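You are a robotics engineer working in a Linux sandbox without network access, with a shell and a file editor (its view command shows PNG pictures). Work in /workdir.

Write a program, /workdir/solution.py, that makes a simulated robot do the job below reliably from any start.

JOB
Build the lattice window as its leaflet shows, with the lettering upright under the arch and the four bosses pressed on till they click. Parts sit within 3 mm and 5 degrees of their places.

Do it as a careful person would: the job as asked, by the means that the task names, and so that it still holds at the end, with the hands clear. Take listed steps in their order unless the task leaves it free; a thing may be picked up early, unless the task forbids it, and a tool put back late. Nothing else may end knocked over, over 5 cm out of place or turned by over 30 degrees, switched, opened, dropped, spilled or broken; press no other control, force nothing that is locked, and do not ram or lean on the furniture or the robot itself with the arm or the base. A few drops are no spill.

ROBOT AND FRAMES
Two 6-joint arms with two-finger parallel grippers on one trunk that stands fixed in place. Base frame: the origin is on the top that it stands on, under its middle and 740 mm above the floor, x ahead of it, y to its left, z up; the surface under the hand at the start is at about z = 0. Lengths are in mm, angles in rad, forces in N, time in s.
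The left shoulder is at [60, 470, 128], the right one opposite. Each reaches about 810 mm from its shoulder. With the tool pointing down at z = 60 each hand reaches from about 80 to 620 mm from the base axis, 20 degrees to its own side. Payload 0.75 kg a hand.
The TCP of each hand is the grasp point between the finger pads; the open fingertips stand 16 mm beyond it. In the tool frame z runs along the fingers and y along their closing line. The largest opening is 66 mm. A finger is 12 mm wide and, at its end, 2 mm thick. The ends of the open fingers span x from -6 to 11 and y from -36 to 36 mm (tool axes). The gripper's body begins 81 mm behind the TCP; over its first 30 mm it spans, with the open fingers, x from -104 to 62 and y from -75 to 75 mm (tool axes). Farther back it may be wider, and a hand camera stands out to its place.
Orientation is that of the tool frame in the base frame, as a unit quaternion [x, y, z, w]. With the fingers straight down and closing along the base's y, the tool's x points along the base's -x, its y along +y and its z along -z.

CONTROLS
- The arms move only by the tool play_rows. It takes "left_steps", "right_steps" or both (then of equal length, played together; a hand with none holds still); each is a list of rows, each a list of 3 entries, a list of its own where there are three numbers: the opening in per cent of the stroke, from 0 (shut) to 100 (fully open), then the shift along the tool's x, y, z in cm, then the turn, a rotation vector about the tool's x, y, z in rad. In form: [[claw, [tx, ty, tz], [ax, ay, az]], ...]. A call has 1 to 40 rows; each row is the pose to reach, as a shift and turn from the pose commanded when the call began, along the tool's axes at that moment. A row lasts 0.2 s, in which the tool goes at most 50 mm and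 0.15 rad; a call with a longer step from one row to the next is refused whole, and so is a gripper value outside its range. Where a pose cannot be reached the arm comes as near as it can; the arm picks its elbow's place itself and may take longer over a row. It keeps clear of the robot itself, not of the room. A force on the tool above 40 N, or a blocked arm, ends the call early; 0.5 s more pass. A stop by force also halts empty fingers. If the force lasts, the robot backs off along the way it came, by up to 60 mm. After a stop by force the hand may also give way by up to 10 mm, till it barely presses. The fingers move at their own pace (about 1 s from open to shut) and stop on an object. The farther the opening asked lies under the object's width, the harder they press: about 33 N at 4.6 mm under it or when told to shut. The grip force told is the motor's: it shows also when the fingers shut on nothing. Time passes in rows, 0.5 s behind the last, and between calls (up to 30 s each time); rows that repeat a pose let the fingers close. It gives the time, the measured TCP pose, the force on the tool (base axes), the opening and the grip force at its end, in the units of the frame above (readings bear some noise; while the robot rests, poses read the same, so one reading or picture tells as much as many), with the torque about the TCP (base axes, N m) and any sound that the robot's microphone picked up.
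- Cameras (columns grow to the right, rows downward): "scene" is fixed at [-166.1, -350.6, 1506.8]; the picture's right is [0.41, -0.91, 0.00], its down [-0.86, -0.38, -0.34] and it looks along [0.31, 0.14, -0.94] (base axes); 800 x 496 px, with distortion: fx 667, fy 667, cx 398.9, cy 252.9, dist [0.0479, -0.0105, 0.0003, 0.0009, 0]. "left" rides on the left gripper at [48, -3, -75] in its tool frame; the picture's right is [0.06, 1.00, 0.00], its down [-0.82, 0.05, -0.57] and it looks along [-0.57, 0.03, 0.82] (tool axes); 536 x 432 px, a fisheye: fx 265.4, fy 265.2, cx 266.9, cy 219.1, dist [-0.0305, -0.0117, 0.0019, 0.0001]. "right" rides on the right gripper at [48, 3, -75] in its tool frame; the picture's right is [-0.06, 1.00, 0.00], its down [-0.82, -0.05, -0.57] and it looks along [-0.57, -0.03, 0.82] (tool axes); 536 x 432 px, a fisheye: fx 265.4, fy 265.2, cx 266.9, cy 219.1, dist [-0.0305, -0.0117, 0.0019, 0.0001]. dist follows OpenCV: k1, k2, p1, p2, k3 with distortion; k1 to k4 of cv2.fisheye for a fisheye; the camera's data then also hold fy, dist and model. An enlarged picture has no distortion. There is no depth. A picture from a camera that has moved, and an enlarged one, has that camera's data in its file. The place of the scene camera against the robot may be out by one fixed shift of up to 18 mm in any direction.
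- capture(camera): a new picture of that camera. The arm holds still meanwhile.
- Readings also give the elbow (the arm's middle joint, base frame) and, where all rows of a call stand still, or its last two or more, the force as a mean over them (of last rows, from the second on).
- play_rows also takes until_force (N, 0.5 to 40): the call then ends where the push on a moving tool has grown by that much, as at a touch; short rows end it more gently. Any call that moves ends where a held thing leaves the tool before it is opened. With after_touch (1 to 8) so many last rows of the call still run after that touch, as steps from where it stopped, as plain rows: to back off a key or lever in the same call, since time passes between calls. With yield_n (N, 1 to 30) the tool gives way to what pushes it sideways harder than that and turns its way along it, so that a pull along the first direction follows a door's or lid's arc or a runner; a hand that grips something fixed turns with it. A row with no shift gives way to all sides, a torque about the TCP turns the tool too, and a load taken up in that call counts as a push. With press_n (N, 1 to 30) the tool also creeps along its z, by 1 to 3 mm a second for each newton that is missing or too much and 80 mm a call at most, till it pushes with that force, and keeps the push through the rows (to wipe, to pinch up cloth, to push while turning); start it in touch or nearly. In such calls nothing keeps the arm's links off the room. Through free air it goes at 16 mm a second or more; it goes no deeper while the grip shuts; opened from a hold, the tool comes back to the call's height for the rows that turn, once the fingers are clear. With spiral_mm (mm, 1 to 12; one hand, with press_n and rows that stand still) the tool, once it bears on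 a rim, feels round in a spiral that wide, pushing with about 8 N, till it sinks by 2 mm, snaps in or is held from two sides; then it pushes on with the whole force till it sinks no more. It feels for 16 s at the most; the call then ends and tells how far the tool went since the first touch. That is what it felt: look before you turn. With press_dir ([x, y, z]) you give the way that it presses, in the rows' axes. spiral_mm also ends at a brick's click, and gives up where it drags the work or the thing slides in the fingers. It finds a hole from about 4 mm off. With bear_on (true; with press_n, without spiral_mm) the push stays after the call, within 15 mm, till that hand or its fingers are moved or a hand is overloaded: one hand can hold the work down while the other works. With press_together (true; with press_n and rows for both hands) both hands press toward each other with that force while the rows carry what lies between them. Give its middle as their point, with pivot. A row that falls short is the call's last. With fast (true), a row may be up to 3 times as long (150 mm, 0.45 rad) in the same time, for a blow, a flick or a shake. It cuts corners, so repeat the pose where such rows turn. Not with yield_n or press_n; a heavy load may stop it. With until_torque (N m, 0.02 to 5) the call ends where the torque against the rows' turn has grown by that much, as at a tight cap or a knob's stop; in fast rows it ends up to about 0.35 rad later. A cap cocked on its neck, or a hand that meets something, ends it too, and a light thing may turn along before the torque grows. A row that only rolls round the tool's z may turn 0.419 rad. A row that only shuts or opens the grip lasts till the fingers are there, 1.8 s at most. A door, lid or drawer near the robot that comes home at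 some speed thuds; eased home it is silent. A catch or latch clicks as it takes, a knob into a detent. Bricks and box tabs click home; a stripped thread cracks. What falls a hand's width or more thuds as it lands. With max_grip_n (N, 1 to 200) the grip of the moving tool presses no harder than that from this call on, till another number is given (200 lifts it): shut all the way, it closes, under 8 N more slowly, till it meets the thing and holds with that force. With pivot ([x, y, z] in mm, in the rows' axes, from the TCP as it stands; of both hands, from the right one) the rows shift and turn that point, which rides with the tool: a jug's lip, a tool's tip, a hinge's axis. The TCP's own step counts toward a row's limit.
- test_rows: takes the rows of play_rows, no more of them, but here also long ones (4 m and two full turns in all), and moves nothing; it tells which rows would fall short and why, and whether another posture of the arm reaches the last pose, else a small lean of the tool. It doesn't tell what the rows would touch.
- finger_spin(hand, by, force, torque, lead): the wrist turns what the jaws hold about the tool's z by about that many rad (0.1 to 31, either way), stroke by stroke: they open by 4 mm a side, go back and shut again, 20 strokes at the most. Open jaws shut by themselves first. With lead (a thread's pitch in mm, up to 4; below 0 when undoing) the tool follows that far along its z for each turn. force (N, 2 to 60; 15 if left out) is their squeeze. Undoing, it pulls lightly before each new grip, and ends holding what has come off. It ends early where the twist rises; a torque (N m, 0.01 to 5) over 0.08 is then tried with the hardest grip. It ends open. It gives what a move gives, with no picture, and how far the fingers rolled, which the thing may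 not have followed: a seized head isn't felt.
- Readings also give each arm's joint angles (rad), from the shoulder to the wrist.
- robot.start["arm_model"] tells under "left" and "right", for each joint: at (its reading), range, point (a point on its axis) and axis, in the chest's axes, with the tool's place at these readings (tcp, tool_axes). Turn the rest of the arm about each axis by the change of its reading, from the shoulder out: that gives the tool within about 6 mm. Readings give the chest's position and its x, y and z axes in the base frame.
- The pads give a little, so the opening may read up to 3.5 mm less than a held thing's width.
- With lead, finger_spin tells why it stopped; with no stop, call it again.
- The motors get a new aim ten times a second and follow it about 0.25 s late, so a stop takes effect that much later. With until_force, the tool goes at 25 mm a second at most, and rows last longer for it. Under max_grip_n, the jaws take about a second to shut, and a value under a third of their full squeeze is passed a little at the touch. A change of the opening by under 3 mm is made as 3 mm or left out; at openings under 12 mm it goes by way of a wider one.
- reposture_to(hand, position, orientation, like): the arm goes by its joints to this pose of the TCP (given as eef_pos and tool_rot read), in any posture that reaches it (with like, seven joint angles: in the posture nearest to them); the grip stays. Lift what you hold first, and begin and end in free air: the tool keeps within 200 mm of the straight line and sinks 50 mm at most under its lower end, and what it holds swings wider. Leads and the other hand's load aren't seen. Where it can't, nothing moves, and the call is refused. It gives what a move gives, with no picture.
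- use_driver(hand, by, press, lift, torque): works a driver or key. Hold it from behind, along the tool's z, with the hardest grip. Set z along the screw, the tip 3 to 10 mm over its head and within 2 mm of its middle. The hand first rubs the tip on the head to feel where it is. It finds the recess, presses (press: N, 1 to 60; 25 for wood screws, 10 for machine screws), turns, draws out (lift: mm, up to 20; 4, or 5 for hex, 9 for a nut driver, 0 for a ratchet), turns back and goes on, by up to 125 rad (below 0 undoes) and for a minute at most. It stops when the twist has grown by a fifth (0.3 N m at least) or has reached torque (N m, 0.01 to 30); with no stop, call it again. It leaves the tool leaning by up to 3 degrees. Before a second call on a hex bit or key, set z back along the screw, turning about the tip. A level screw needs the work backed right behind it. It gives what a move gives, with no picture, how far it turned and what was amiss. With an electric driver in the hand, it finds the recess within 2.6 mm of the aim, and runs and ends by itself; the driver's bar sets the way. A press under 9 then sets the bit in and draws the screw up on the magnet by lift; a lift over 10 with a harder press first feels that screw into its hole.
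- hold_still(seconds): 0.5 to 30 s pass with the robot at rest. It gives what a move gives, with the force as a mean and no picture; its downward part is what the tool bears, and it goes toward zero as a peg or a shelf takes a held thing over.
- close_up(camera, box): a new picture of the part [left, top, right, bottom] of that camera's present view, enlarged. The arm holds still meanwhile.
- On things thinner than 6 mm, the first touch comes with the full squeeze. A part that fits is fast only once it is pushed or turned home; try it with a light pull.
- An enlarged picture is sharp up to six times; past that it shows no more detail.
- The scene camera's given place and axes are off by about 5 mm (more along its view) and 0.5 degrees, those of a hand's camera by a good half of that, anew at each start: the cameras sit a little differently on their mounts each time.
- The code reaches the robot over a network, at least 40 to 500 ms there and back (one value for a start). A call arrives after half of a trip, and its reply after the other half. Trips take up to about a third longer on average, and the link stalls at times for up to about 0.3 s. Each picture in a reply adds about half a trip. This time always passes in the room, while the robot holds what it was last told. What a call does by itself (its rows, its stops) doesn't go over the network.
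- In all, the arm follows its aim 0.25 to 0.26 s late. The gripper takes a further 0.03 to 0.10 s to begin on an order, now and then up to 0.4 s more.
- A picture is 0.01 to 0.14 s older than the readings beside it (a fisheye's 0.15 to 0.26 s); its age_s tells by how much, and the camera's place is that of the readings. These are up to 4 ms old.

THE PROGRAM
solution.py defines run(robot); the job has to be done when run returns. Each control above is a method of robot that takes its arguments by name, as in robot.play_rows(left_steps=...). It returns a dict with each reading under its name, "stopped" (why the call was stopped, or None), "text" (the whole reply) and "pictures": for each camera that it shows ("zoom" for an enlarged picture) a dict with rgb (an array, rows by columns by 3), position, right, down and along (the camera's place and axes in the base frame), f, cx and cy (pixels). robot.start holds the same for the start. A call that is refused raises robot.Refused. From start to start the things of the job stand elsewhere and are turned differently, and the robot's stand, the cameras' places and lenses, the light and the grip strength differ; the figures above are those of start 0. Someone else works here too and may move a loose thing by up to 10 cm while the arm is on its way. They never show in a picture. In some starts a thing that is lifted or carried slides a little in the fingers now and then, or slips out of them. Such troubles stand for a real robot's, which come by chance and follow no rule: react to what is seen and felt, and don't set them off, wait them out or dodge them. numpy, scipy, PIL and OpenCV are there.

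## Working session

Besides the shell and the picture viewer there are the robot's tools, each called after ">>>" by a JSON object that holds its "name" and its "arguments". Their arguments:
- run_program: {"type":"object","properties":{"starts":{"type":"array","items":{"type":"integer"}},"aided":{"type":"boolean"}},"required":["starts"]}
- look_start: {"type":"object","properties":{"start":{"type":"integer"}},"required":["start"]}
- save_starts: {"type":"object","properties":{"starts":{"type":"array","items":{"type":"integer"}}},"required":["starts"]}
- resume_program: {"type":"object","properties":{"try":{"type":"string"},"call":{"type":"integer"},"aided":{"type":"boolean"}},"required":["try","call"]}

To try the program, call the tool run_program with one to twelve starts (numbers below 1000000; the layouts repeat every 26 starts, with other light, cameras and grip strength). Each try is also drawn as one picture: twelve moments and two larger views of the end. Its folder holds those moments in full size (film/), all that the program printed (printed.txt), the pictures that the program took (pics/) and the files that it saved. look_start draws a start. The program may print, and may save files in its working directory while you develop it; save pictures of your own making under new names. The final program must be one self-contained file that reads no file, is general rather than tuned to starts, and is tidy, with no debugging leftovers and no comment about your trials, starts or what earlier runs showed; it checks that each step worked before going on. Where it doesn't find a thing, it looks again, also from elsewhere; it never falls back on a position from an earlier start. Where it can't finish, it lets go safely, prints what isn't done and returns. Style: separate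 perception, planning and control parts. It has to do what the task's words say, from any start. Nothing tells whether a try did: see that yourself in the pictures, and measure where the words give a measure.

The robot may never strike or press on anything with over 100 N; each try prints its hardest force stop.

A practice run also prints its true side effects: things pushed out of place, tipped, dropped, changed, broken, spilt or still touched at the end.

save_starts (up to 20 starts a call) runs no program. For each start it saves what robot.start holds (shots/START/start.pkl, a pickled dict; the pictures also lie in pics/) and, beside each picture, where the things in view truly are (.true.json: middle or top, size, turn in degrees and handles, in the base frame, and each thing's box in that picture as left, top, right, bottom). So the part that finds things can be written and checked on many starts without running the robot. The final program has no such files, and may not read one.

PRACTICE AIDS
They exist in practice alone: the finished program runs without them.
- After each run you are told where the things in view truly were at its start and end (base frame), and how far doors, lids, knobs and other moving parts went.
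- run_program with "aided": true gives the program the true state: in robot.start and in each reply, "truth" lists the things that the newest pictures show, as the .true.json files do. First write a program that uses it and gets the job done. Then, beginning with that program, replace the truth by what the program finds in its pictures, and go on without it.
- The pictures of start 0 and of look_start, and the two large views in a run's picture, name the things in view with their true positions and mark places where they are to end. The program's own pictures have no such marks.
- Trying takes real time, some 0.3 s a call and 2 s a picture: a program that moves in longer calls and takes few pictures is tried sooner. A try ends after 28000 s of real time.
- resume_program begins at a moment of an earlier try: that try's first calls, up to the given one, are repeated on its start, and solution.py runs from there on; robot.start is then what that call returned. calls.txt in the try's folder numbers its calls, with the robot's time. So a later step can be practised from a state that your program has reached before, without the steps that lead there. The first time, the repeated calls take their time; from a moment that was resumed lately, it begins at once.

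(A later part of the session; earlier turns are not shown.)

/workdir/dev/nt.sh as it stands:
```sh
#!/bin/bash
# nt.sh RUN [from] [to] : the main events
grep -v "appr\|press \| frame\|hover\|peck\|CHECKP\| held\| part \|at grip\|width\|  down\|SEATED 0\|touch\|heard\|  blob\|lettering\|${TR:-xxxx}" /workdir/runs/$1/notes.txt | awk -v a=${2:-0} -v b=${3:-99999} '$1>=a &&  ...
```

```bash
cd /workdir && cat src/h_job.py
```

```text
class Crew:
    """Both arms, of which one works while the other waits over its own side of the table."""

    def __init__(self, robot):
        self.arms = {side: Arm(robot, side) for side in SIDES}
        self.bench = Bench([arm.chain.shoulder for arm in self.arms.values()])

    def use(self, side):
        self.park(self.arms[SIDES[side == SIDES[0]]])
        return self.arms[side]

    def park(self, arm):
        waiting = hand_pose(arm.chain.shoulder + (260, 0, 80))
        if norm((arm.tool - waiting)[:3, 3]) > 40:
            self.travel(arm, waiting)

    def travel(self, arm, goal):
        points, height, step = np.vstack([BODY_POINTS, finger_points(OPEN)]), 95, 38
        if arm.load:
            points, height, step = np.vstack([points, arm.load.points]), 85, 28
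        route = plan_route(arm.chain, arm.target, goal, height, points, Obstacles(self.bench.tall()))
        if route is None:
            raise Mishap(f"the {arm.side} arm finds no way")
        if arm.load:
            arm.move(route.pop(0), step=15)
        arm.move(*route, step=step)

    def look_from(self, arm, tool):
        """A picture with the tool at this pose, or None if the arm doesn't get there."""
        points = apply(tool, np.vstack([BODY_POINTS, finger_points(OPEN)]))
        if arm.chain.joints_for(tool, 0.12) is not None and Obstacles(self.bench.tall()).clearance(points) > 35:
            with suppress(Mishap):
                self.travel(arm, tool)
                return arm.look()
        return None


# ======================================================================================
# The job
# ======================================================================================

NEAR_VIEW = [110, 0, 426, 316]


class Scout:
    """Takes the cameras to where they can see the frame and the parts."""

    # Views of the frame from which an arm learns its errors: turn and lean of the hand, height of its tips.
    FRAME_VIEWS = ((0, 0, 170), (0.8, 0.1, 130), (1.7, 0, 100), (2.6, 0, 130), (1.2, 0.4, 90), (0, 0.45, 80),
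                   (0, -0.15, 100), (-0.9, 0, 150), (-1.7, 0.3, 90), (-2.6, 0, 100))
    # Views of the table: bearing from the shoulder towards the robot's middle, distance, turn of the hand.
    TOURS = (((1.3, 430, 0), (0.75, 450, 0), (0.1, 450, 0), (-0.6, 300, 0), (0.3, 240, 0), (1.25, 240, 0)),
             ((1.4, 240, 1.4), (0.6, 240, 1.4), (-0.3, 240, 1.4), (-1.2, 260, 0), (-0.5, 470, 0), (0.4, 470, 0.8),
              (1.0, 470, -0.8), (1.6, 330, 0)))

    def __init__(self, robot, crew):
        self.robot, self.crew, self.bench = robot, crew, crew.bench

    def tour(self, side, views, height=200):
        """Yields a picture from high above the table for each of the views that the arm can take up."""
        arm = self.crew.use(side)
        arm.opening, inward = OPEN, -np.sign(arm.chain.shoulder[1])
        for bearing, distance, turn in views:
            for nearer in range(0, 200, 40):
                spot = rot(inward * bearing * UP) @ (max(distance - nearer, 240), 0, height)
                view = hand_pose(arm.chain.shoulder * (1, 1, 0) + spot, inward * (bearing + turn))
                if picture := self.crew.look_from(arm, view):
                    yield picture
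                    break

    def find_frame(self):
        frame = find_frame(Picture(self.robot.capture(camera="scene")["pictures"]["scene"]))
        pictures = (picture for side in SIDES for picture in self.tour(side, ((1.0, 380, 0), (0.6, 280, 0))))
        while frame is None:
            picture = next(pictures, None)
            if picture is None:
                raise Mishap("the window frame is nowhere to be seen")
            frame = find_frame(picture, 2.0)
        self.bench.frame = frame

    def sight_frame(self, arm, picture, others=(), slack=0.5):
        """Where a hand's picture shows the frame. The arm learns from that."""
        doubt = arm.chain.doubt(picture.joints, self.bench.frame) + np.diag([slack] * 3 + [slack / 200] * 3) ** 2
        reaches = (40, 20, 10, 5, 4) if np.trace(doubt) > 10 else (10, 5, 4)
        fit = fit_pose([picture], self.bench.assembly, self.bench.frame, np.linalg.cholesky(doubt), others, reaches)
        note('  frame', fit.score, fit.count, tw(inv(self.bench.frame) @ fit.pose))  #D
        if fit.score < 0.45 or fit.count < 30:
            return self.bench.frame
        arm.chain.learn(picture, fit, self.bench.frame)
        return fit.pose

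    def calibrate(self, arm):
        """Looks at the frame from many sides, and gives the pictures."""
        towards = (self.bench.frame[:3, 3] - arm.chain.shoulder) * (1, 1, 0)
        bearing, pictures = np.arctan2(towards[1], towards[0]), []
        for turn, lean, height in self.FRAME_VIEWS:
            for back in range(0, 200, 20):
                view = hand_pose(self.bench.frame[:3, 3] - back * unit(towards) + height * UP, bearing + turn, lean)
                if picture := self.crew.look_from(arm, view):
                    pictures.append(picture)
                    self.sight_frame(arm, picture, slack=2)
                    break
        if len(arm.chain.sightings) < 4:
            raise Mishap(f"the {arm.side} camera does not make out the frame")
        for picture in pictures:
            picture.pose = arm.chain.camera(picture.joints)
        return pictures

    def explore(self):
        for arm in self.crew.arms.values():
            self.crew.park(arm)
        self.find_frame()
        pictures = []
        for side in SIDES[::-1]:
            pictures += self.calibrate(self.crew.use(side))[::3]
            pictures += self.tour(side, self.TOURS[0])
        self.bench.shoulders = [apply(arm.chain.base, arm.chain.shoulder) for arm in self.crew.arms.values()]
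        self.bench.take_stock(pictures, after_mishap=False)
        if self.bench.lacks(SHAPES) or self.bench.leaflet is None:
            pictures += [picture for side in SIDES for picture in self.tour(side, self.TOURS[1])]
            self.bench.take_stock(pictures, after_mishap=False)

    def views_of(self, part, turns, height):
        arm = min(self.crew.arms.values(), key=lambda arm: norm(part.pose[:3, 3] - arm.chain.shoulder))
        x, y, _ = part.pose[:3, 3] - arm.chain.shoulder
        bearing = -np.sign(arm.chain.shoulder[1]) * np.arctan2(y, x)
        return list(self.tour(arm.side, [(bearing, min(np.hypot(x, y), 530), turn) for turn in turns], height))

    def search(self, near=None, everywhere=True):
        """Seeks the parts that are lacking, first from high above and then close to what seems to be one."""
        pictures = self.views_of(near, (-1.3, 0, 1.3), 200) if near else []
        if everywhere or not pictures:
            pictures += [picture for side in SIDES for picture in self.tour(side, sum(self.TOURS, ()))]
        found = self.bench.take_stock(pictures, after_mishap=True)
        for part in found:
            self.bench.loose.remove(part)
            pictures += self.views_of(part, (1.8, 0.5, -0.8), (100 if part.kind == "boss" else 170) + part.pose[2, 3])
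        if found:
            self.bench.take_stock(pictures, after_mishap=True)

    def look_for(self, part, everywhere=False):
        """Forgets where a part was believed to lie, and finds it anew."""
        self.bench.loose.remove(part)
        self.search(part, everywhere)


class Builder:
    """Takes the parts to their seats one by one, checks each step, and tries again where one failed."""

    PATIENCE = 8

    def __init__(self, robot):
        self.robot = robot  #D
        self.crew = Crew(robot)
        self.bench, self.scout = self.crew.bench, Scout(robot, self.crew)
        self.planner = Planner(self.bench, {side: arm.chain for side, arm in self.crew.arms.items()})
        self.stubborn, self.faults = [], []

    def relocate(self, arm, part, slack):
        """Finds a part on the table anew, close to where it is believed to lie."""
        picture = arm.look()
        fit = fit_along([picture], part.shape, part.pose, part.spread(slack, slack / 190), self.bench.work(),
                        (30, 15, 5, 4) if slack > 2 else (10, 5, 4), part.shifts(2 * slack))
        note('  part', fit.score, fit.count, tw(inv(part.pose) @ fit.pose))  #D
        if fit.score < Part.LEAST_SCORE:
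            raise Mishap(f"the {part.kind} is not where it was")
        if part.kind != "boss" and not part.perched and not part.quarters:
            arm.chain.learn(picture, fit, level(fit.pose), (100, 100, 0.3, 0.02, 0.002, 1))
        part.pose = settle(fit.pose) if part.perched else level(fit.pose)
        if part.kind == "sill" and not part.quarters:
            note('  lettering', lettering_sense(picture, fit.pose))  #D
            part.pose = part.pose @ flat(0, 0, 0, 0 if lettering_sense(picture, fit.pose) > 0 else np.pi)

    def sight_load(self, arm, picture, others=()):
        """Finds the held part anew. Unless it has slid along the pads, it sits as deep as it was gripped."""
        load, fits = arm.load, []
        to_tip = inv(load.pose) @ pose(TIP - 5 * UP)
        for slack, depth, reaches, shifts in ((1, 0.15, (20, 10, 5, 4), (0,)), (3, 3, (45, 20, 10, 5, 4), (0, -8, 8))):
            pivot = 0.01 if load.part.kind == "boss" else 0.03 * slack
            spread = np.array([twist_of(to_tip @ motion(step) @ inv(to_tip)) for step in
                               np.diag([1.5 * slack, 0.6, depth, 0.01, pivot, 0.008])]).T
            fits.append(fit_along([picture], load.part.shape, arm.tool @ load.pose, spread, others, reaches, shifts))
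        fit = first_unless_beaten(fits, 0.05)
        note('  held', fits[0].score, fits[1].score, fit.count, tw(inv(arm.tool @ load.pose) @ fit.pose))  #D
        if fit.score < 0.35:
            raise Mishap(f"the {load.part.kind} does not show between the fingers")
        load.pose = inv(arm.tool) @ fit.pose

    def inspect(self, arm, part, grip):
        """Looks at a part from above its grip. Tells whether it still lies as was planned for."""
        planned, arm.opening = part.footprint(), OPEN
        self.crew.travel(arm, shifted(part.pose @ grip.tool, 70 * UP))
        self.relocate(arm, part, 6)
        return norm(part.footprint() - planned).max() < 13

    def pick(self, arm, part, grip):
        obstacles = Obstacles(self.bench.bodies(but=part))
        arm.opening = max((grip.width + play for play in (14, 11, 8, 6)), key=lambda opening:
                          min(2.5, obstacles.clearance(apply(part.pose @ grip.tool, finger_points(opening)))))
        tolerance = (arm.opening - grip.width) / 8
        for _ in range(3):
            arm.approach(shifted(part.pose @ grip.tool, 20 * UP), finger_points(grip.width), tolerance)
            self.relocate(arm, part, 1.5)
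            if norm((part.pose @ grip.tool - arm.tool)[:2, 3]) < tolerance + 0.5:
                break
        short = arm.lower_to((part.pose @ grip.tool)[2, 3], 6)
        note('  at grip', tw(inv(part.pose @ grip.tool) @ arm.tool))  #D
        if short > 4:
            raise Mishap(f"the fingers do not get down beside the {part.kind}")
        arm.grasp(part, part.pose, grip)
        arm.rise(22, 6)
        self.sight_load(arm, arm.look(NEAR_VIEW))

    def scoop(self, arm, part, grip):
        """Takes up a part that lies askew with fingers wide open. They turn it flat between them as they shut."""
        tool, arm.opening = part.pose @ grip.tool, min(OPEN, grip.width + 20)
        self.crew.travel(arm, shifted(tool, 40 * UP))
        arm.approach(shifted(tool, 30 * UP), TIP[None], 1.5)
        arm.lower_to(tool[2, 3], 5)
        arm.set_opening(0)
        arm.grasp(part, part.pose, replace(grip, width=max(arm.width, 12)))
        arm.rise(22, 6)

    def lay_down(self, arm, goal):
        load = arm.load
        self.crew.travel(arm, load.tool_for(goal, 30))
        with suppress(Mishap):
            self.sight_load(arm, arm.look(NEAR_VIEW))
        arm.approach(load.tool_for(goal, 20), load.points, 3)
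        if arm.lower_to(load.tool_for(goal, 0)[2, 3], 4) > 6:
            raise Mishap(f"something lies under the {load.part.kind}")
        load.part.pose = level(arm.tool @ load.pose)
        arm.release()

    def take_offered(self, arm, part, grip):
        """Takes hold of a tipped part that the other hand holds out, a quarter turn further round."""
        turned, arm.opening = part.turned_back(), grip.width + 20
        self.crew.travel(arm, turned.pose @ grip.tool @ pose(-70 * UP))
        arm.move(turned.pose @ grip.tool @ pose(-30 * UP), step=12)
        fit = fit_along([arm.look()], turned.shape, turned.pose, [3, 3, 3, 0.01, 0.02, 0.02], self.bench.work(),
                        (30, 15, 5, 4), turned.shifts(6))
        note('  offered', fit.score, fit.count, tw(inv(turned.pose) @ fit.pose))  #D
        if fit.score < 0.3:
            raise Mishap(f"the {arm.side} camera does not make out the {part.kind}")
        for back in (12, 0):
            arm.move(fit.pose @ grip.tool @ pose(-back * UP), step=5)
        arm.look()  #D
        note('  at grip', tw(inv(fit.pose @ grip.tool) @ arm.tool))  #D
        arm.grasp(part, fit.pose, grip)
        part.quarters, part.pose = turned.quarters, fit.pose

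    def pass_on(self, giver, move):
        """Hands a tipped part to the other arm, which lays it down."""
        taker = self.crew.arms[move.then.side]
        self.crew.travel(giver, giver.load.tool_for(move.goal, 0))
        self.sight_load(giver, giver.look(NEAR_VIEW), self.bench.work())
        move.part.pose = giver.tool @ giver.load.pose
        try:
            self.take_offered(taker, move.part, move.then.grip)
        finally:
            (giver if taker.load else taker).back_off()
        self.sight_load(self.crew.use(taker.side), taker.look(NEAR_VIEW), self.bench.work())
        self.free_hand(taker)

    def lower_into(self, arm, seat):
        """Aligns the held part over its seat by eye, and feels whether it goes in. Gives the seat as it was seen."""
        load, kind = arm.load, arm.load.part.kind
        goal, entry = self.bench.frame @ seat, ENTRY[kind]
        self.crew.travel(arm, load.tool_for(goal, entry + 30))
        self.sight_load(arm, arm.look(), self.bench.work())
        for x, y in ((0, 0), (0, 0), (0.5, 0.3), (-0.5, -0.3), (-0.5, 0.4), (0.5, -0.4)):
            if arm.chain.joints_for(load.tool_for(goal, entry + 15), 0.05) is None:
                raise Mishap(f"the {kind} has turned between the fingers")
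            arm.approach(load.tool_for(goal, entry + 4), load.points, 1.5)
            goal = self.scout.sight_frame(arm, arm.look(), [(load.part.shape, arm.tool @ load.pose)]) @ seat
            self.sight_load(arm, arm.look(NEAR_VIEW), self.bench.work())
            arm.approach(load.tool_for(goal @ flat(x, y), entry + 3), load.points, 0.45)
            note('  hover', tw(inv(goal) @ arm.tool @ load.pose))  #D
            arm.lower(arm.height_over(goal) - entry + 5.5, 3)
            note('  peck', tw(inv(goal) @ arm.tool @ load.pose))  #D
            if arm.height_over(goal) < entry - 2.5:
                arm.lower(entry - 2.5, 4)
                note('  down', tw(inv(goal) @ arm.tool @ load.pose))  #D
                if arm.height_over(goal) < (5 if kind == "boss" else 2):
                    return goal
            arm.look()  #D
            arm.move(load.tool_for(goal, entry + 10), step=5)
        raise Mishap(f"the {kind} does not go in")

    def sight_seated(self, arm, part, seat):
        """Finds a part in its seat or with an end on the rim. Gives its pose in the seat's axes."""
        picture = arm.look()
        frame = self.scout.sight_frame(arm, picture, [(part.shape, self.bench.frame @ seat)])
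        rim = 0 if part.kind == "boss" else ENTRY[part.kind] / 2
        guesses = [pose(abs(z) * UP, rot((0, z / part.shape.high[0], 0))) for z in sorted({0, -rim, rim}, key=abs)]
        spread = [1, 1, 0.7 if rim else 3, 0.005, 0.004, 0.01]
        fit = first_unless_beaten([fit_pose([picture], part.shape, frame @ seat @ guess, spread,
                                            self.bench.assembly.bodies(frame), (15, 8, 4, 4)) for guess in guesses])
        note(' SEATED', fit.score, fit.count, tw(inv(frame @ seat) @ fit.pose))  #D
        if fit.score < 0.4:
            raise Mishap(f"the {part.kind} does not show in its seat")
        part.pose = fit.pose
        return inv(frame @ seat) @ fit.pose

    def press(self, arm, boss, seat):
        """Presses a boss down with the shut fingertips. Tells whether it clicked."""
        for attempt in range(3):
            boss.pose = self.bench.frame @ seat
            move = self.planner.press(boss, arm.side)
            if arm.clicked() or move.grip is None:
                break
            arm = self.crew.use(move.side)
            arm.opening, arm.heard = OPEN, ""
            self.planner.avoid(arm.side, boss.pose @ move.grip.tool)
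            self.crew.travel(arm, shifted(boss.pose @ move.grip.tool, 35 * UP))
            touch = self.scout.sight_frame(arm, arm.look(), [(boss.shape, boss.pose)]) @ seat @ move.grip.tool
            arm.set_opening(0)
            arm.approach(shifted(touch, 6 * UP), TIP[None], 0.7)
            with suppress(Mishap):
                arm.press_home(touch, phase=2 * attempt)
            arm.move(shifted(touch, 15 * UP), step=6)
        return arm.clicked()

    def insert(self, arm, move):
        """Puts the held part in its seat. If it doesn't go home it counts as loose, and is taken off again."""
        part, seat, arm.heard = move.part, inv(self.bench.frame) @ move.goal, ""
        part.pose = self.lower_into(arm, seat)
        arm.release()
        arm.opening = OPEN
        arm.rise(35, 15)
        miss = self.sight_seated(arm, part, seat)
        if apply(miss, underside_points(part.shape))[:, 2].max() > 9:
            note('UNSEATED')  #D
            return
        if part.kind == "boss" and not self.press(arm, part, seat):
            self.stubborn.append(move.seat)
            if self.stubborn.count(move.seat) < 3:
                return
            self.faults.append("a boss has not clicked")
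        self.bench.assembly.members.append((part.shape, seat @ level(miss)))
        self.bench.loose.remove(part)
        self.bench.empty[part.kind].remove(move.seat)

    def perform(self, move):
        arm, part = self.crew.use(move.side), move.part
        planned, fallen = part.pose @ move.grip.tool, part.fallen
        if part.askew and move.seat is None:
            self.scoop(arm, part, move.grip)
        elif self.inspect(arm, part, move.grip):
            self.pick(arm, part, move.grip)
        else:
            self.planner.avoid(move.side, planned)
            return
        if move.seat is not None:
            self.insert(arm, move)
            return
        if move.then:
            self.pass_on(arm, move)
        else:
            self.lay_down(arm, move.goal)
        if fallen:
            self.scout.look_for(part)

    def free_hand(self, arm):
        """Lays down what the hand still holds, and draws it back."""
        for _ in range(4):
            if arm.load:
                part = arm.load.part
                move = self.planner.aside(part, [arm.side], [Grip(inv(arm.load.pose), arm.width, 0)])
                goal = part.pose if move.goal is None else move.goal
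                self.planner.avoid(arm.side, arm.load.tool_for(goal, 0))
                with suppress(Mishap):
                    self.lay_down(self.crew.use(arm.side), goal)
        for _ in range(3):
            with suppress(Mishap):
                if arm.load or arm.tool[2, 3] < 110:
                    arm.release()
                break

    def recover(self, move, thorough):
        """After a mishap: frees the hands, and finds out where the part is now."""
        held = self.crew.arms[move.side].load
        self.planner.avoid(move.side, (move.goal if held else move.part.pose) @ move.grip.tool)
        self.crew.arms[move.side].look()  #D
        for arm in self.crew.arms.values():
            self.free_hand(arm)
        if move.part in self.bench.loose:
            with suppress(Mishap):
                self.scout.look_for(move.part, thorough)

    def choose_move(self, kind):
        """The next move towards seating a part of this kind. Where there is none, the parts are sought anew."""
        for _ in range(3):
            if self.bench.lacks([kind]):
                with suppress(Mishap):
                    self.scout.search()
            move = self.planner.next_move(kind)
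            if move:
                return move
            self.bench.loose = [part for part in self.bench.loose if part.kind != kind]
        raise Mishap(f"no {kind} lies within reach")

    def fill_next_seat(self, kind):
        count, failures = len(self.bench.empty[kind]), 0
        for _ in range(4 * self.PATIENCE):
            checkpoint(self)  #D
            move = self.choose_move(kind)
            note('MOVE', move.part.kind, move.side, move.cost, 'seat', move.seat, 'from', move.part.pose[:2, 3], 'to', move.goal[:2, 3], 'grip', apply(move.grip.tool, TIP)[0], np.arccos(-move.grip.tool[2, 2]))  #D
            try:
                self.perform(move)
            except Mishap as mishap:
                note('MISHAP', mishap)  #D
                print(f"Trying again, since {mishap}.")
                failures += 1
                self.recover(move, thorough=failures % 3 == 0)
            if len(self.bench.empty[kind]) < count:
                return
            if failures == self.PATIENCE:
                break
        raise Mishap(f"too many tries with a {kind} failed")

    def build(self):
        for kind, seats in self.bench.empty.items():
            while seats:
                self.fill_next_seat(kind)

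    def stand_back(self):
        for arm in self.crew.arms.values():
            with suppress(Mishap):
                self.free_hand(arm)
                self.crew.park(arm)


def run(robot):
    builder = Builder(robot)
    try:
        builder.scout.explore()
        builder.build()
    except Mishap as mishap:
        left = ", ".join(f"{len(seats)} x {kind}" for kind, seats in builder.bench.empty.items() if seats)
        builder.faults.append(f"{mishap}; not in place: {left}")
    finally:
        builder.stand_back()
    print(f"The window is not finished: {'; '.join(builder.faults)}." if builder.faults else "The window is built.")
```

```bash
cd /workdir && cat src/a_base.py src/g_arm.py; cat dev/harness.py; cat build.py
```

```text
"""Builds the lattice window: three long bars, four flowered bars, two jambs, sill, lintel, four bosses.

The arms are soft and their readings are millimetres off, while the joints of the kit leave under
a millimetre of play. So every part is steered by the hand camera, which measures the held part
and the frame in the same picture.

Parts of this file: geometry, the kit, perception, planning, control, the job.
Lengths are in mm, angles in rad; a pose is a 4 x 4 matrix.
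"""
import itertools
from contextlib import suppress
from dataclasses import dataclass, replace
from functools import cached_property, lru_cache

import cv2
import numpy as np
from scipy import ndimage
from scipy.optimize import linear_sum_assignment
from scipy.spatial.transform import Rotation

# ======================================================================================
# Geometry
# ======================================================================================

SIDES = ("left", "right")
UP = np.array([0.0, 0.0, 1.0])
TIP = np.array([3.0, 0.0, 16.0])


def rot(vector):
    return cv2.Rodrigues(np.array(vector, float))[0]


def rotvec(matrix):
    return Rotation.from_matrix(matrix).as_rotvec()


def pose(place=(0, 0, 0), axes=None):
    T = np.eye(4)
    T[:3, 3] = place
    if axes is not None:
        T[:3, :3] = axes
    return T


def flat(x, y, z=0.0, yaw=0.0):
    return pose((x, y, z), rot((0, 0, yaw)))


def inv(T):
    return pose(-T[:3, :3].T @ T[:3, 3], T[:3, :3].T)


def apply(T, points):
    return np.asarray(points) @ T[:3, :3].T + T[:3, 3]


def shifted(T, by):
    return pose(T[:3, 3] + by, T[:3, :3])


def motion(twist):
    """The pose made of a shift (first three) and a rotation vector (last three)."""
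    return pose(twist[:3], rot(twist[3:]))


def twist_of(T):
    return np.r_[T[:3, 3], rotvec(T[:3, :3])]


def yaw_of(T):
    return np.arctan2(T[1, 0], T[0, 0])


def level(T, z=0.0):
    return flat(T[0, 3], T[1, 3], z, yaw_of(T))


def wrap(angle, period=2 * np.pi):
    return (angle + period / 2) % period - period / 2


def norm(vectors):
    return np.sqrt(np.einsum("...i,...i", vectors, vectors))


def unit(vectors):
    return vectors / np.maximum(norm(vectors), 1e-9)[..., None]


def angle_between(a, b):
    return np.arccos(np.clip(unit(a) @ unit(b), -1, 1))


def read_pose(reply, side):
    return pose(reply[side + "_eef_pos"], Rotation.from_quat(reply[side + "_tool_rot"]).as_matrix())


def hand_pose(tip, heading=0.0, lean=0.0):
    """The tool pointing down with its fingertips at tip; it faces heading and leans back from that."""
    axes = rot((0, 0, heading)) @ rot((0, np.pi - lean, 0))
    return pose(tip - axes @ TIP, axes)


def heading_of(tool):
    return np.arctan2(-tool[0, 1], tool[1, 1])


# ======================================================================================
# Control
# ======================================================================================

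OPEN = 66.0


class Mishap(Exception):
    """A step did not go as planned."""


@dataclass
class Load:
    """A part between the fingers: its pose in the tool's axes, and the opening at which they hold it."""
    part: Part
    pose: np.ndarray
    width: float

    @property
    def points(self):
        return apply(self.pose, underside_points(self.part.shape))

    def tool_for(self, goal, above):
        """The tool's pose at which the part hangs so far above goal."""
        return shifted(goal, above * UP) @ inv(self.pose)


class Arm:
    """Moves a tool to true poses, making up for the sag and the friction of the joints."""

    # By how much the command has to lead each joint while its angle falls, and while it rises.
    LEAD = np.array([[-4, -28, -9, -4, -4, -5], [4, 5, 8, 4, 4, 5]]) / 1000
    # How far each joint has to run for its friction to be the same each time.
    RUN_UP = np.array([9, 18, 18, 14, 16, 18]) / 1000

    def __init__(self, robot, side):
        self.robot, self.side, self.chain = robot, side, Chain(robot.start, side)
        self.lead, self.opening, self.load, self.heard = self.LEAD.copy(), OPEN, None, ""
        self.read(robot.start)
        self.restart()

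    def read(self, reply):
        self.joints = self.chain.inverse(read_pose(reply, self.side))
        self.width, self.push = reply[self.side + "_gripper_width"], reply[self.side + "_contact_force"][2]

    def restart(self):
        """Takes the measured pose for the commanded one, as the robot does after a stop."""
        self.aim, self.sense, self.command = self.joints, np.zeros(6), self.chain.forward(self.joints)

    @property
    def tool(self):
        return self.chain.tool(self.joints)

    @property
    def target(self):
        return self.chain.tool(self.aim)

    def height_over(self, goal):
        """How far the held part is above goal."""
        return (self.tool @ self.load.pose - goal)[2, 3]

    def bearing(self):
        """How far something holds the tool above its target."""
        return max(0.0, (self.tool - self.target)[2, 3])

    def clicked(self):
        return "snap" in self.heard or "click" in self.heard

    def look(self, box=None):
        if box is None:
            picture = Picture(self.robot.capture(camera=self.side)["pictures"][self.side])
        else:
            picture = Picture(self.robot.close_up(camera=self.side, box=box)["pictures"]["zoom"])
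        picture.joints, picture.pose = self.joints, self.chain.camera(self.joints)
        picture.mask_fingers(self.tool, self.width)
        return picture

    def rows(self, commands):
        twists = [twist_of(inv(self.command) @ T) for T in commands]
        claw = float(np.clip(100 * self.opening / OPEN, 0, 100))
        return {self.side + "_steps": [[claw, (t[:3] / 10).tolist(), t[3:].tolist()] for t in twists]}

    def send(self, commands):
        try:
            reply = self.robot.play_rows(**self.rows(commands))
        except self.robot.Refused as refusal:
            raise Mishap(f"a move of the {self.side} arm was refused: {refusal}") from None
        self.read(reply)
        self.command = commands[-1]
        self.heard += str(reply.get("heard", ""))
        if reply["stopped"]:
            self.restart()
        if self.load and self.width < 0.4 * self.load.width:
            load, self.load = self.load, None
            load.part.pose = self.tool @ load.pose
            note('SLIP', load.part.pose[:3, 3])  #D
            raise Mishap(f"the {load.part.kind} slipped out of the fingers")
        if reply["stopped"]:
            raise Mishap(f"the {self.side} arm was stopped: {reply['stopped']}")

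    def play(self, commands):
        """Sends rows in calls that turn by less than half a turn. Close to the robot's body it tests them first."""
        while commands:
            turns = [norm(twist_of(inv(self.command) @ T)[3:]) for T in commands[:40]]
            count = next((k for k, turn in enumerate(turns) if turn > 2.9), len(turns))
            call, commands = commands[:count], commands[count:]
            places = np.array([T[:2, 3] for T in call])
            if min(norm(places).min(), norm(places - self.chain.shoulder[:2]).min()) < 200:
                if "fall short" in self.robot.test_rows(**self.rows(call))["text"]:
                    raise Mishap(f"the {self.side} arm would meet the robot's body")
            self.send(call)

    def joints_for(self, tool):
        joints = self.chain.joints_for(tool, -0.04)
        if joints is None:
            raise Mishap(f"the {self.side} arm does not reach")
        return joints

    def present_lead(self):
        return self.lead.mean(0) + self.sense * (self.lead[1] - self.lead[0]) / 2

    def follow(self, tools, free=True):
        """Plays one row for each pose. In free air, what the joints miss at the end improves their lead."""
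        path = [self.joints_for(tool) for tool in tools]
        commands, travel = [self.command], np.zeros(6)
        for joints in path:
            self.sense = np.clip(self.sense + (joints - self.aim) / 0.002, -1, 1)
            travel += abs(joints - self.aim)
            self.aim = joints
            last = commands[-1]
            step = twist_of(inv(last) @ self.chain.forward(joints + self.present_lead()))
            count = 1 + int(max(norm(step[:3]) / 48, norm(step[3:]) / 0.145))
            commands += [last @ motion(step * (k + 1) / count) for k in range(count)]
        try:
            self.play(commands[1:])
        except Mishap:
            self.aim = self.joints
            raise
        if free and abs(self.aim - self.joints).max() > 0.07:
            self.aim, self.command = self.joints, self.chain.forward(self.joints + self.present_lead())
            raise Mishap(f"the {self.side} arm fell short")
        for k in np.flatnonzero(free & (abs(self.sense) > 0.8) & (travel > 0.008)):
            self.improve_lead(k, 0.65 * (self.aim - self.joints)[k])

    def improve_lead(self, joint, miss):
        way = int(self.sense[joint] > 0)
        self.lead[way, joint] += miss
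        usual = self.LEAD[1, joint] - self.LEAD[0, joint]
        band = np.clip(self.lead[1, joint] - self.lead[0, joint], 0.3 * usual, 1.6 * usual)
        self.lead[1 - way, joint] = self.lead[way, joint] + (-band if way else band)

    def move(self, *goals, step=35.0, free=True):
        stations = [self.target, *goals]
        self.follow([T for a, b in zip(stations, stations[1:]) for T in sweep(self.chain, a, b, step)], free)

    def rise(self, by, step=10.0):
        self.move(shifted(self.target, by * UP), step=step)

    def lower(self, by, step):
        """Goes straight down, where the hand or its load may meet something."""
        self.move(shifted(self.target, -by * UP), step=step, free=False)

    def lower_to(self, z, step):
        """Gives how far the tool stayed above this height."""
        self.lower(self.tool[2, 3] - z, step)
        for _ in range(2):
            if self.tool[2, 3] - z > 1.5:
                self.lower(min(self.tool[2, 3] - z, 3), step)
        return self.tool[2, 3] - z

    def approach(self, goal, points, tolerance):
        """Comes down on goal, each time the same way, till the points that ride with the tool stand over their places."""
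        above, there, below = (self.joints_for(shifted(goal, z * UP)) for z in (12, 0, -8))
        way = np.where(below > there, 1, -1)
        way[1] = 1
        run_up = -way * np.maximum(abs(above - there), self.RUN_UP)
        tools = [self.chain.tool(there + share * run_up) for share in (1, 1, 0.65, 0.35, 0.12, 0, 0)]
        for attempt in range(8):
            self.follow(sweep(self.chain, self.target, tools[0], 20) + tools[1:])
            miss = apply(self.tool, points) - apply(goal, points)
            note('   appr', miss[:, :2].mean(0), norm(miss[:, :2]).max(), miss[:, 2].min(), miss[:, 2].max(), (self.joints - self.aim) * 1e3)  #D
            if norm(miss[:, :2]).max() < tolerance * (1 + attempt / 5) and abs(miss[:, 2].mean()) < 2:
                break

    def press_home(self, touch, phase):
        """Bears down harder and harder from this pose on, till it clicks. Rocking the push frees what sticks."""
        def stuck():
            note('  press', apply(self.tool, TIP) - apply(touch, TIP), LAST[0][self.side + '_contact_force'])  #D
            return not self.clicked() and (touch - self.tool)[2, 3] < 5

        while stuck() and self.push < 22 and (touch - self.target)[2, 3] < 22:
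            self.lower(2.5, 2.5)
        middle = self.target
        for share in np.linspace(0, 1, 18):
            if not stuck():
                break
            aside = rot((phase + 19 * share) * UP) @ (1 + 2 * share, 0, -10 * share)
            self.move(shifted(middle, aside), step=3, free=False)

    def set_opening(self, opening):
        self.opening = opening
        self.send([self.command] * 2)

    def grasp(self, part, place, grip):
        """Shuts the fingers on a part that has this pose. They draw it into their middle."""
        self.set_opening(0)
        note('  width', self.width)  #D
        if not -4.5 < self.width - grip.width < 3:
            raise Mishap(f"the fingers missed the {part.kind}")
        miss = (inv(self.tool) @ place @ grip.tool)[:3, 3]
        self.load = Load(part, shifted(inv(grip.tool), miss * (1, 0, 1)), self.width)

    def back_off(self):
        """Lets go in the air and draws the fingers back along their length."""
        self.load = None
        self.set_opening(max(self.opening, self.width + 15))
        self.move(self.target @ pose(-70 * UP), step=10)

    def release(self):
        """Stops bearing down, opens the fingers a little and draws them up."""
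        self.load = None
        self.lower(-self.bearing(), 10)
        self.set_opening(max(self.opening, self.width + 10))
        self.rise(25, 6)




# ---- development harness ----
import pickle, os, time, io, glob, traceback
np.set_printoptions(precision=1, suppress=True, linewidth=200)
CALLS, LAST, LOG, FITS, TRUTH = [0], [None], [], [], []
OUT = open('notes.txt', 'w') if 'runs' in os.getcwd() else io.StringIO()
def tw(T): return twist_of(T) * [1, 1, 1, 1e3, 1e3, 1e3]
def note(*a):
    print(CALLS[0], *[f'{x:.2f}' if isinstance(x, (float, np.floating)) else ' '.join(str(x).split()) if isinstance(x, np.ndarray) else x for x in a], file=OUT, flush=True)
class Spy:
    def __init__(s, r): s.r = r; s.start = r.start; s.Refused = r.Refused
    def __getattr__(s, n):
        def call(**k):
            CALLS[0] += 1
            rep = getattr(s.r, n)(**k)
            if n in ('capture', 'close_up'):
                os.makedirs('own', exist_ok=True); TRUTH.append((CALLS[0], rep.get('truth')))
                cv2.imwrite('own/%d.png' % CALLS[0], rep['pictures'][k['camera'] if n == 'capture' else 'zoom']['rgb'][:, :, ::-1], [cv2.IMWRITE_PNG_COMPRESSION, 1])
            else:
                LAST[0] = rep
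                odd = [l for l in rep['text'].split('\n') if l and not l.startswith(('time', 'left_', 'right_', 'chest', 'left joints allow', 'right joints allow', 'stops so far'))]
                if odd and n != 'test_rows': note('   TEXT', ' | '.join(odd)[:600])
            return rep
        return call
_send = Arm.send
def send(s, c, **k):
    try: return _send(s, c, **k)
    finally: LOG.append(dict(call=CALLS[0], side=s.side, cmd=s.chain.inverse(s.command), q=s.joints, aim=s.aim, sense=s.sense.copy(), n=len(c), width=s.width, tool=s.tool, force=LAST[0][s.side + '_contact_force'], t=LAST[0]['time']))
Arm.send = send
_init = Picture.__init__
def init(s, d):
    _init(s, d); s.call = CALLS[0]; s.meta = {k: v for k, v in d.items() if k != 'rgb'}; s.masked = None
Picture.__init__ = init
_mask = Picture.mask_fingers
def mask(s, tool, w): _mask(s, tool, w); s.masked = (inv(s.pose) @ tool, w)
Picture.mask_fingers = mask
def names(bodies):
    bodies = [c for sh, T in bodies for c in sh.bodies(T)]
    N = {id(v): k for k, v in SHAPES.items()}; N[id(FRAME)] = 'frame'
    return [(N[id(sh)], T) for sh, T in bodies if id(sh) in N]
_fit = fit_pose
def fit_pose(pictures, shape, guess, spread, others=(), reaches=(10, 5, 4)):
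    f = _fit(pictures, shape, guess, spread, others, reaches)
    FITS.append(dict(pics=[(p.call, p.meta, p.pose, p.masked) for p in pictures], shape=names(shape.bodies(np.eye(4))), guess=guess, spread=spread, others=names(others), reaches=reaches, pose=f.pose, score=f.score))
    return f
KINDS = {'long lattice bar': 'long bar', 'flowered lattice bar': 'flowered bar', 'window jamb': 'jamb', 'window sill': 'sill', 'arched lintel': 'lintel', 'corner boss': 'boss'}
def true_pose(t):
    T = flat(*t['centre'][:2], 0, np.radians(t['yaw']))
    return T @ pose((0, -12, 0)) if 'lintel' in t['name'] else T
def aid(b):
    for t in b.robot.start['truth']:
        if t['name'] == 'window frame': b.bench.frame = true_pose(t)
        elif t['name'] in KINDS: b.bench.loose.append(Part(KINDS[t['name']], true_pose(t)))
def _shared():
    d = {'c' + k: v for k, v in globals().items() if isinstance(v, type) and v.__module__ == Spy.__module__}
    d.update({'s' + k: v for k, v in SHAPES.items()}); d['frame'] = FRAME
    d.update({'p%s%d' % (k, i): s for k, v in POSTURES.items() for i, s in enumerate(v) if i})
    return d
def checkpoint(b):
    ids = {id(v): k for k, v in _shared().items()}; ids[id(b.robot)] = 'robot'
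    class P(pickle.Pickler):
        def persistent_id(s, o): return ids.get(id(o))
    os.makedirs('/workdir/dev/ck', exist_ok=True)
    with open('/workdir/dev/ck/%s.pkl' % key_of(LAST[0]), 'wb') as f: P(f).dump((b, CALLS[0]))
    note('CHECKPOINT t', LAST[0]['time'], 'cpu', time.process_time())
_take = Bench.take_stock
def take(s, pictures, after_mishap):
    if 'runs' in os.getcwd():
        ids = {id(v): k for k, v in _shared().items()}
        class P(pickle.Pickler):
            def persistent_id(s, o): return ids.get(id(o))
        calls = [p.call for p in pictures]
        truth = {(t['name'], tuple(t['centre'])): t for c, ts in TRUTH if c in calls for t in ts or () if t['name'] in KINDS}
        with open('own/stock%d.pkl' % CALLS[0], 'wb') as f: P(f).dump((s, [(p.call, p.meta, p.pose, p.masked) for p in pictures], after_mishap, list(truth.values())))
        if after_mishap:
            have = [p.pose for p in s.loose] + [T for _, T in s.work()[1:]]
            for t in truth.values():
                if min(norm(T[:3, 3] + 8 * UP - t['centre']) for T in have or [np.eye(4)]) > (29 if 'lintel' in t['name'] else 18): note('  TRUE', t['name'], t['centre'], t['yaw'], 'tilt', t.get('tilt'))
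    found = _take(s, pictures, after_mishap)
    if after_mishap: note('  FOUND', [(p.kind, p.quarters, round(float(p.score), 2), p.pose[:3, 3].round().tolist(), round(np.degrees(yaw_of(p.pose)))) for p in found])
    return found
Bench.take_stock = take
def key_of(rep): return '_'.join('%.0f' % v for s in SIDES for v in rep[s + '_eef_pos'])
_checkpoint = checkpoint
def checkpoint(b):
    b.robot.hold_still(seconds=0.5); _checkpoint(b)
_run = run
def run(robot):
    spy = Spy(robot); LAST[0] = robot.start
    try:
        if robot.start['time'] > 0:
            d = _shared(); d['robot'] = spy
            class U(pickle.Unpickler):
                def persistent_load(s, k): return d[k]
            num = lambda k: np.array(k.split('_'), float)
            near = [f for f in glob.glob('/workdir/dev/ck/*.pkl') if abs(num(os.path.basename(f)[:-4]) - num(key_of(robot.start))).max() < 1.5]
            b, CALLS[0] = U(open(max(near, key=os.path.getmtime), 'rb')).load()
            resumed(b)
        else:
            _run(spy)
    except Exception:
        note(traceback.format_exc()); print('CRASH', traceback.format_exc()[-100:])
    finally:
        pickle.dump((LOG, FITS), open('log.pkl', 'wb'))
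def resumed(b):
    try: b.build()
    finally: b.stand_back()
"""python3 build.py [final | extra dev files]: joins src/*.py into solution.py."""
import sys,glob
text=''.join(open(f).read() for f in sorted(glob.glob('/workdir/src/*.py')))
if sys.argv[1:]==['final']: text=''.join(l for l in text.splitlines(True) if not l.rstrip().endswith('#D'))
else: text+=''.join(open(f).read() for f in ['/workdir/dev/harness.py']+sys.argv[1:])
compile(text,'solution.py','exec');open('/workdir/solution.py','w').write(text);print(len(text.splitlines()),'lines')
import dis,builtins,types
ns={'__name__':'__main__'};code=compile(text,'solution.py','exec');exec(code,ns)
def walk(c):
    for i in dis.get_instructions(c):
        if i.opname=='LOAD_GLOBAL' and i.argval not in ns and not hasattr(builtins,i.argval): print('UNDEFINED',i.argval,c.co_name)
    for k in c.co_consts:
        if isinstance(k,types.CodeType): walk(k)
walk(code)
```

```bash
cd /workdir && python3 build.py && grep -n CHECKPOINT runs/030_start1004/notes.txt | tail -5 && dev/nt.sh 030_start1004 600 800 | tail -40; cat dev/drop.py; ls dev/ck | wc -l
```

```text
2295 lines
380:526 CHECKPOINT t 1003.10 cpu 148.58
397:554 CHECKPOINT t 1069.50 cpu 169.62
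414:647 CHECKPOINT t 1265.10 cpu 195.91
439:677 CHECKPOINT t 1317.40 cpu 198.01
453:700 CHECKPOINT t 1368.00 cpu 212.62
639   TRUE window jamb [385.0, -460.0, 8.0] 180.00 tilt 0
639   FOUND [('jamb', 0, 0.78, [400.0, -454.0, 0.0], 0)]
646   TRUE window jamb [385.0, -460.0, 8.0] 180.00 tilt 0
646   FOUND [('jamb', 0, 0.78, [400.0, -454.0, 0.0], 0)]
647 MOVE jamb right 0.14 s1 from [ 400.3 -453.9] to [333.6 -96.4] grip 0.00 0.00
677 MOVE jamb right 5.15 sNone from [ 331.3 -365. ] to [161.9 -13.9] grip 0.00 0.00
688 DROP jamb 9 24
689 SLIP [ 316.9 -207.1 66.7]
689 MISHAP the jamb slipped out of the fingers
699   TRUE window jamb [320.0, -276.0, 14.0] 26.00 tilt 38
699   FOUND []
765   TRUE window jamb [320.0, -276.0, 14.0] 26.00 tilt 38
765   FOUND [('jamb', 0, 0.54, [339.0, -273.0, 0.0], 26)]
772   TRUE window jamb [320.0, -276.0, 14.0] 26.00 tilt 38
772   FOUND []


# ---- deliberate drops, to test the recovery (development only) ----
DROP = dict(rng=None, load=None, left=-1, chance=0.55, last=None)
_send2 = Arm.send
def send2(s, c):
    if DROP['rng'] is None: DROP['rng'] = np.random.default_rng(int(abs(s.joints[0]) * 1e6) + SEED)
    rng = DROP['rng']
    if s.load and s.load is not DROP['load']:
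        p = s.load.part
        DROP['load'] = s.load
        ok = not (p.quarters or p.perched) and rng.random() < CHANCE[p.kind] * (0.5 if DROP['last'] else 1)
        DROP['left'] = rng.choice([0, 1, 2, 3], p=[.1, .5, .35, .05]) if ok else -1
        if not (p.quarters or p.perched): DROP['last'] = ok
    if s.load:
        DROP['left'] -= 1
        if DROP['left'] == -1:
            k = int(rng.integers(min(3, len(c)), len(c) + 1))
            rows = s.rows(c[:k])
            for r in rows[s.side + '_steps'][-3:]: r[0] = float(min(100, 100 * (s.width + 8) / OPEN))
            s.robot.play_rows(**rows); s.command = c[k - 1]; s.aim = s.chain.inverse(s.command) - s.present_lead()
            note('DROP', s.load.part.kind, k, len(c))
            for _ in range(2): _send2(s, [s.command] * 4)
            note('STILL HELD')
            return _send2(s, c[k - 1:])
    return _send2(s, c)
Arm.send = send2
SEED = 0
CHANCE = {"long bar": .35, "flowered bar": .35, "jamb": .6, "sill": .8, "lintel": .8, "boss": .5}
1293
```

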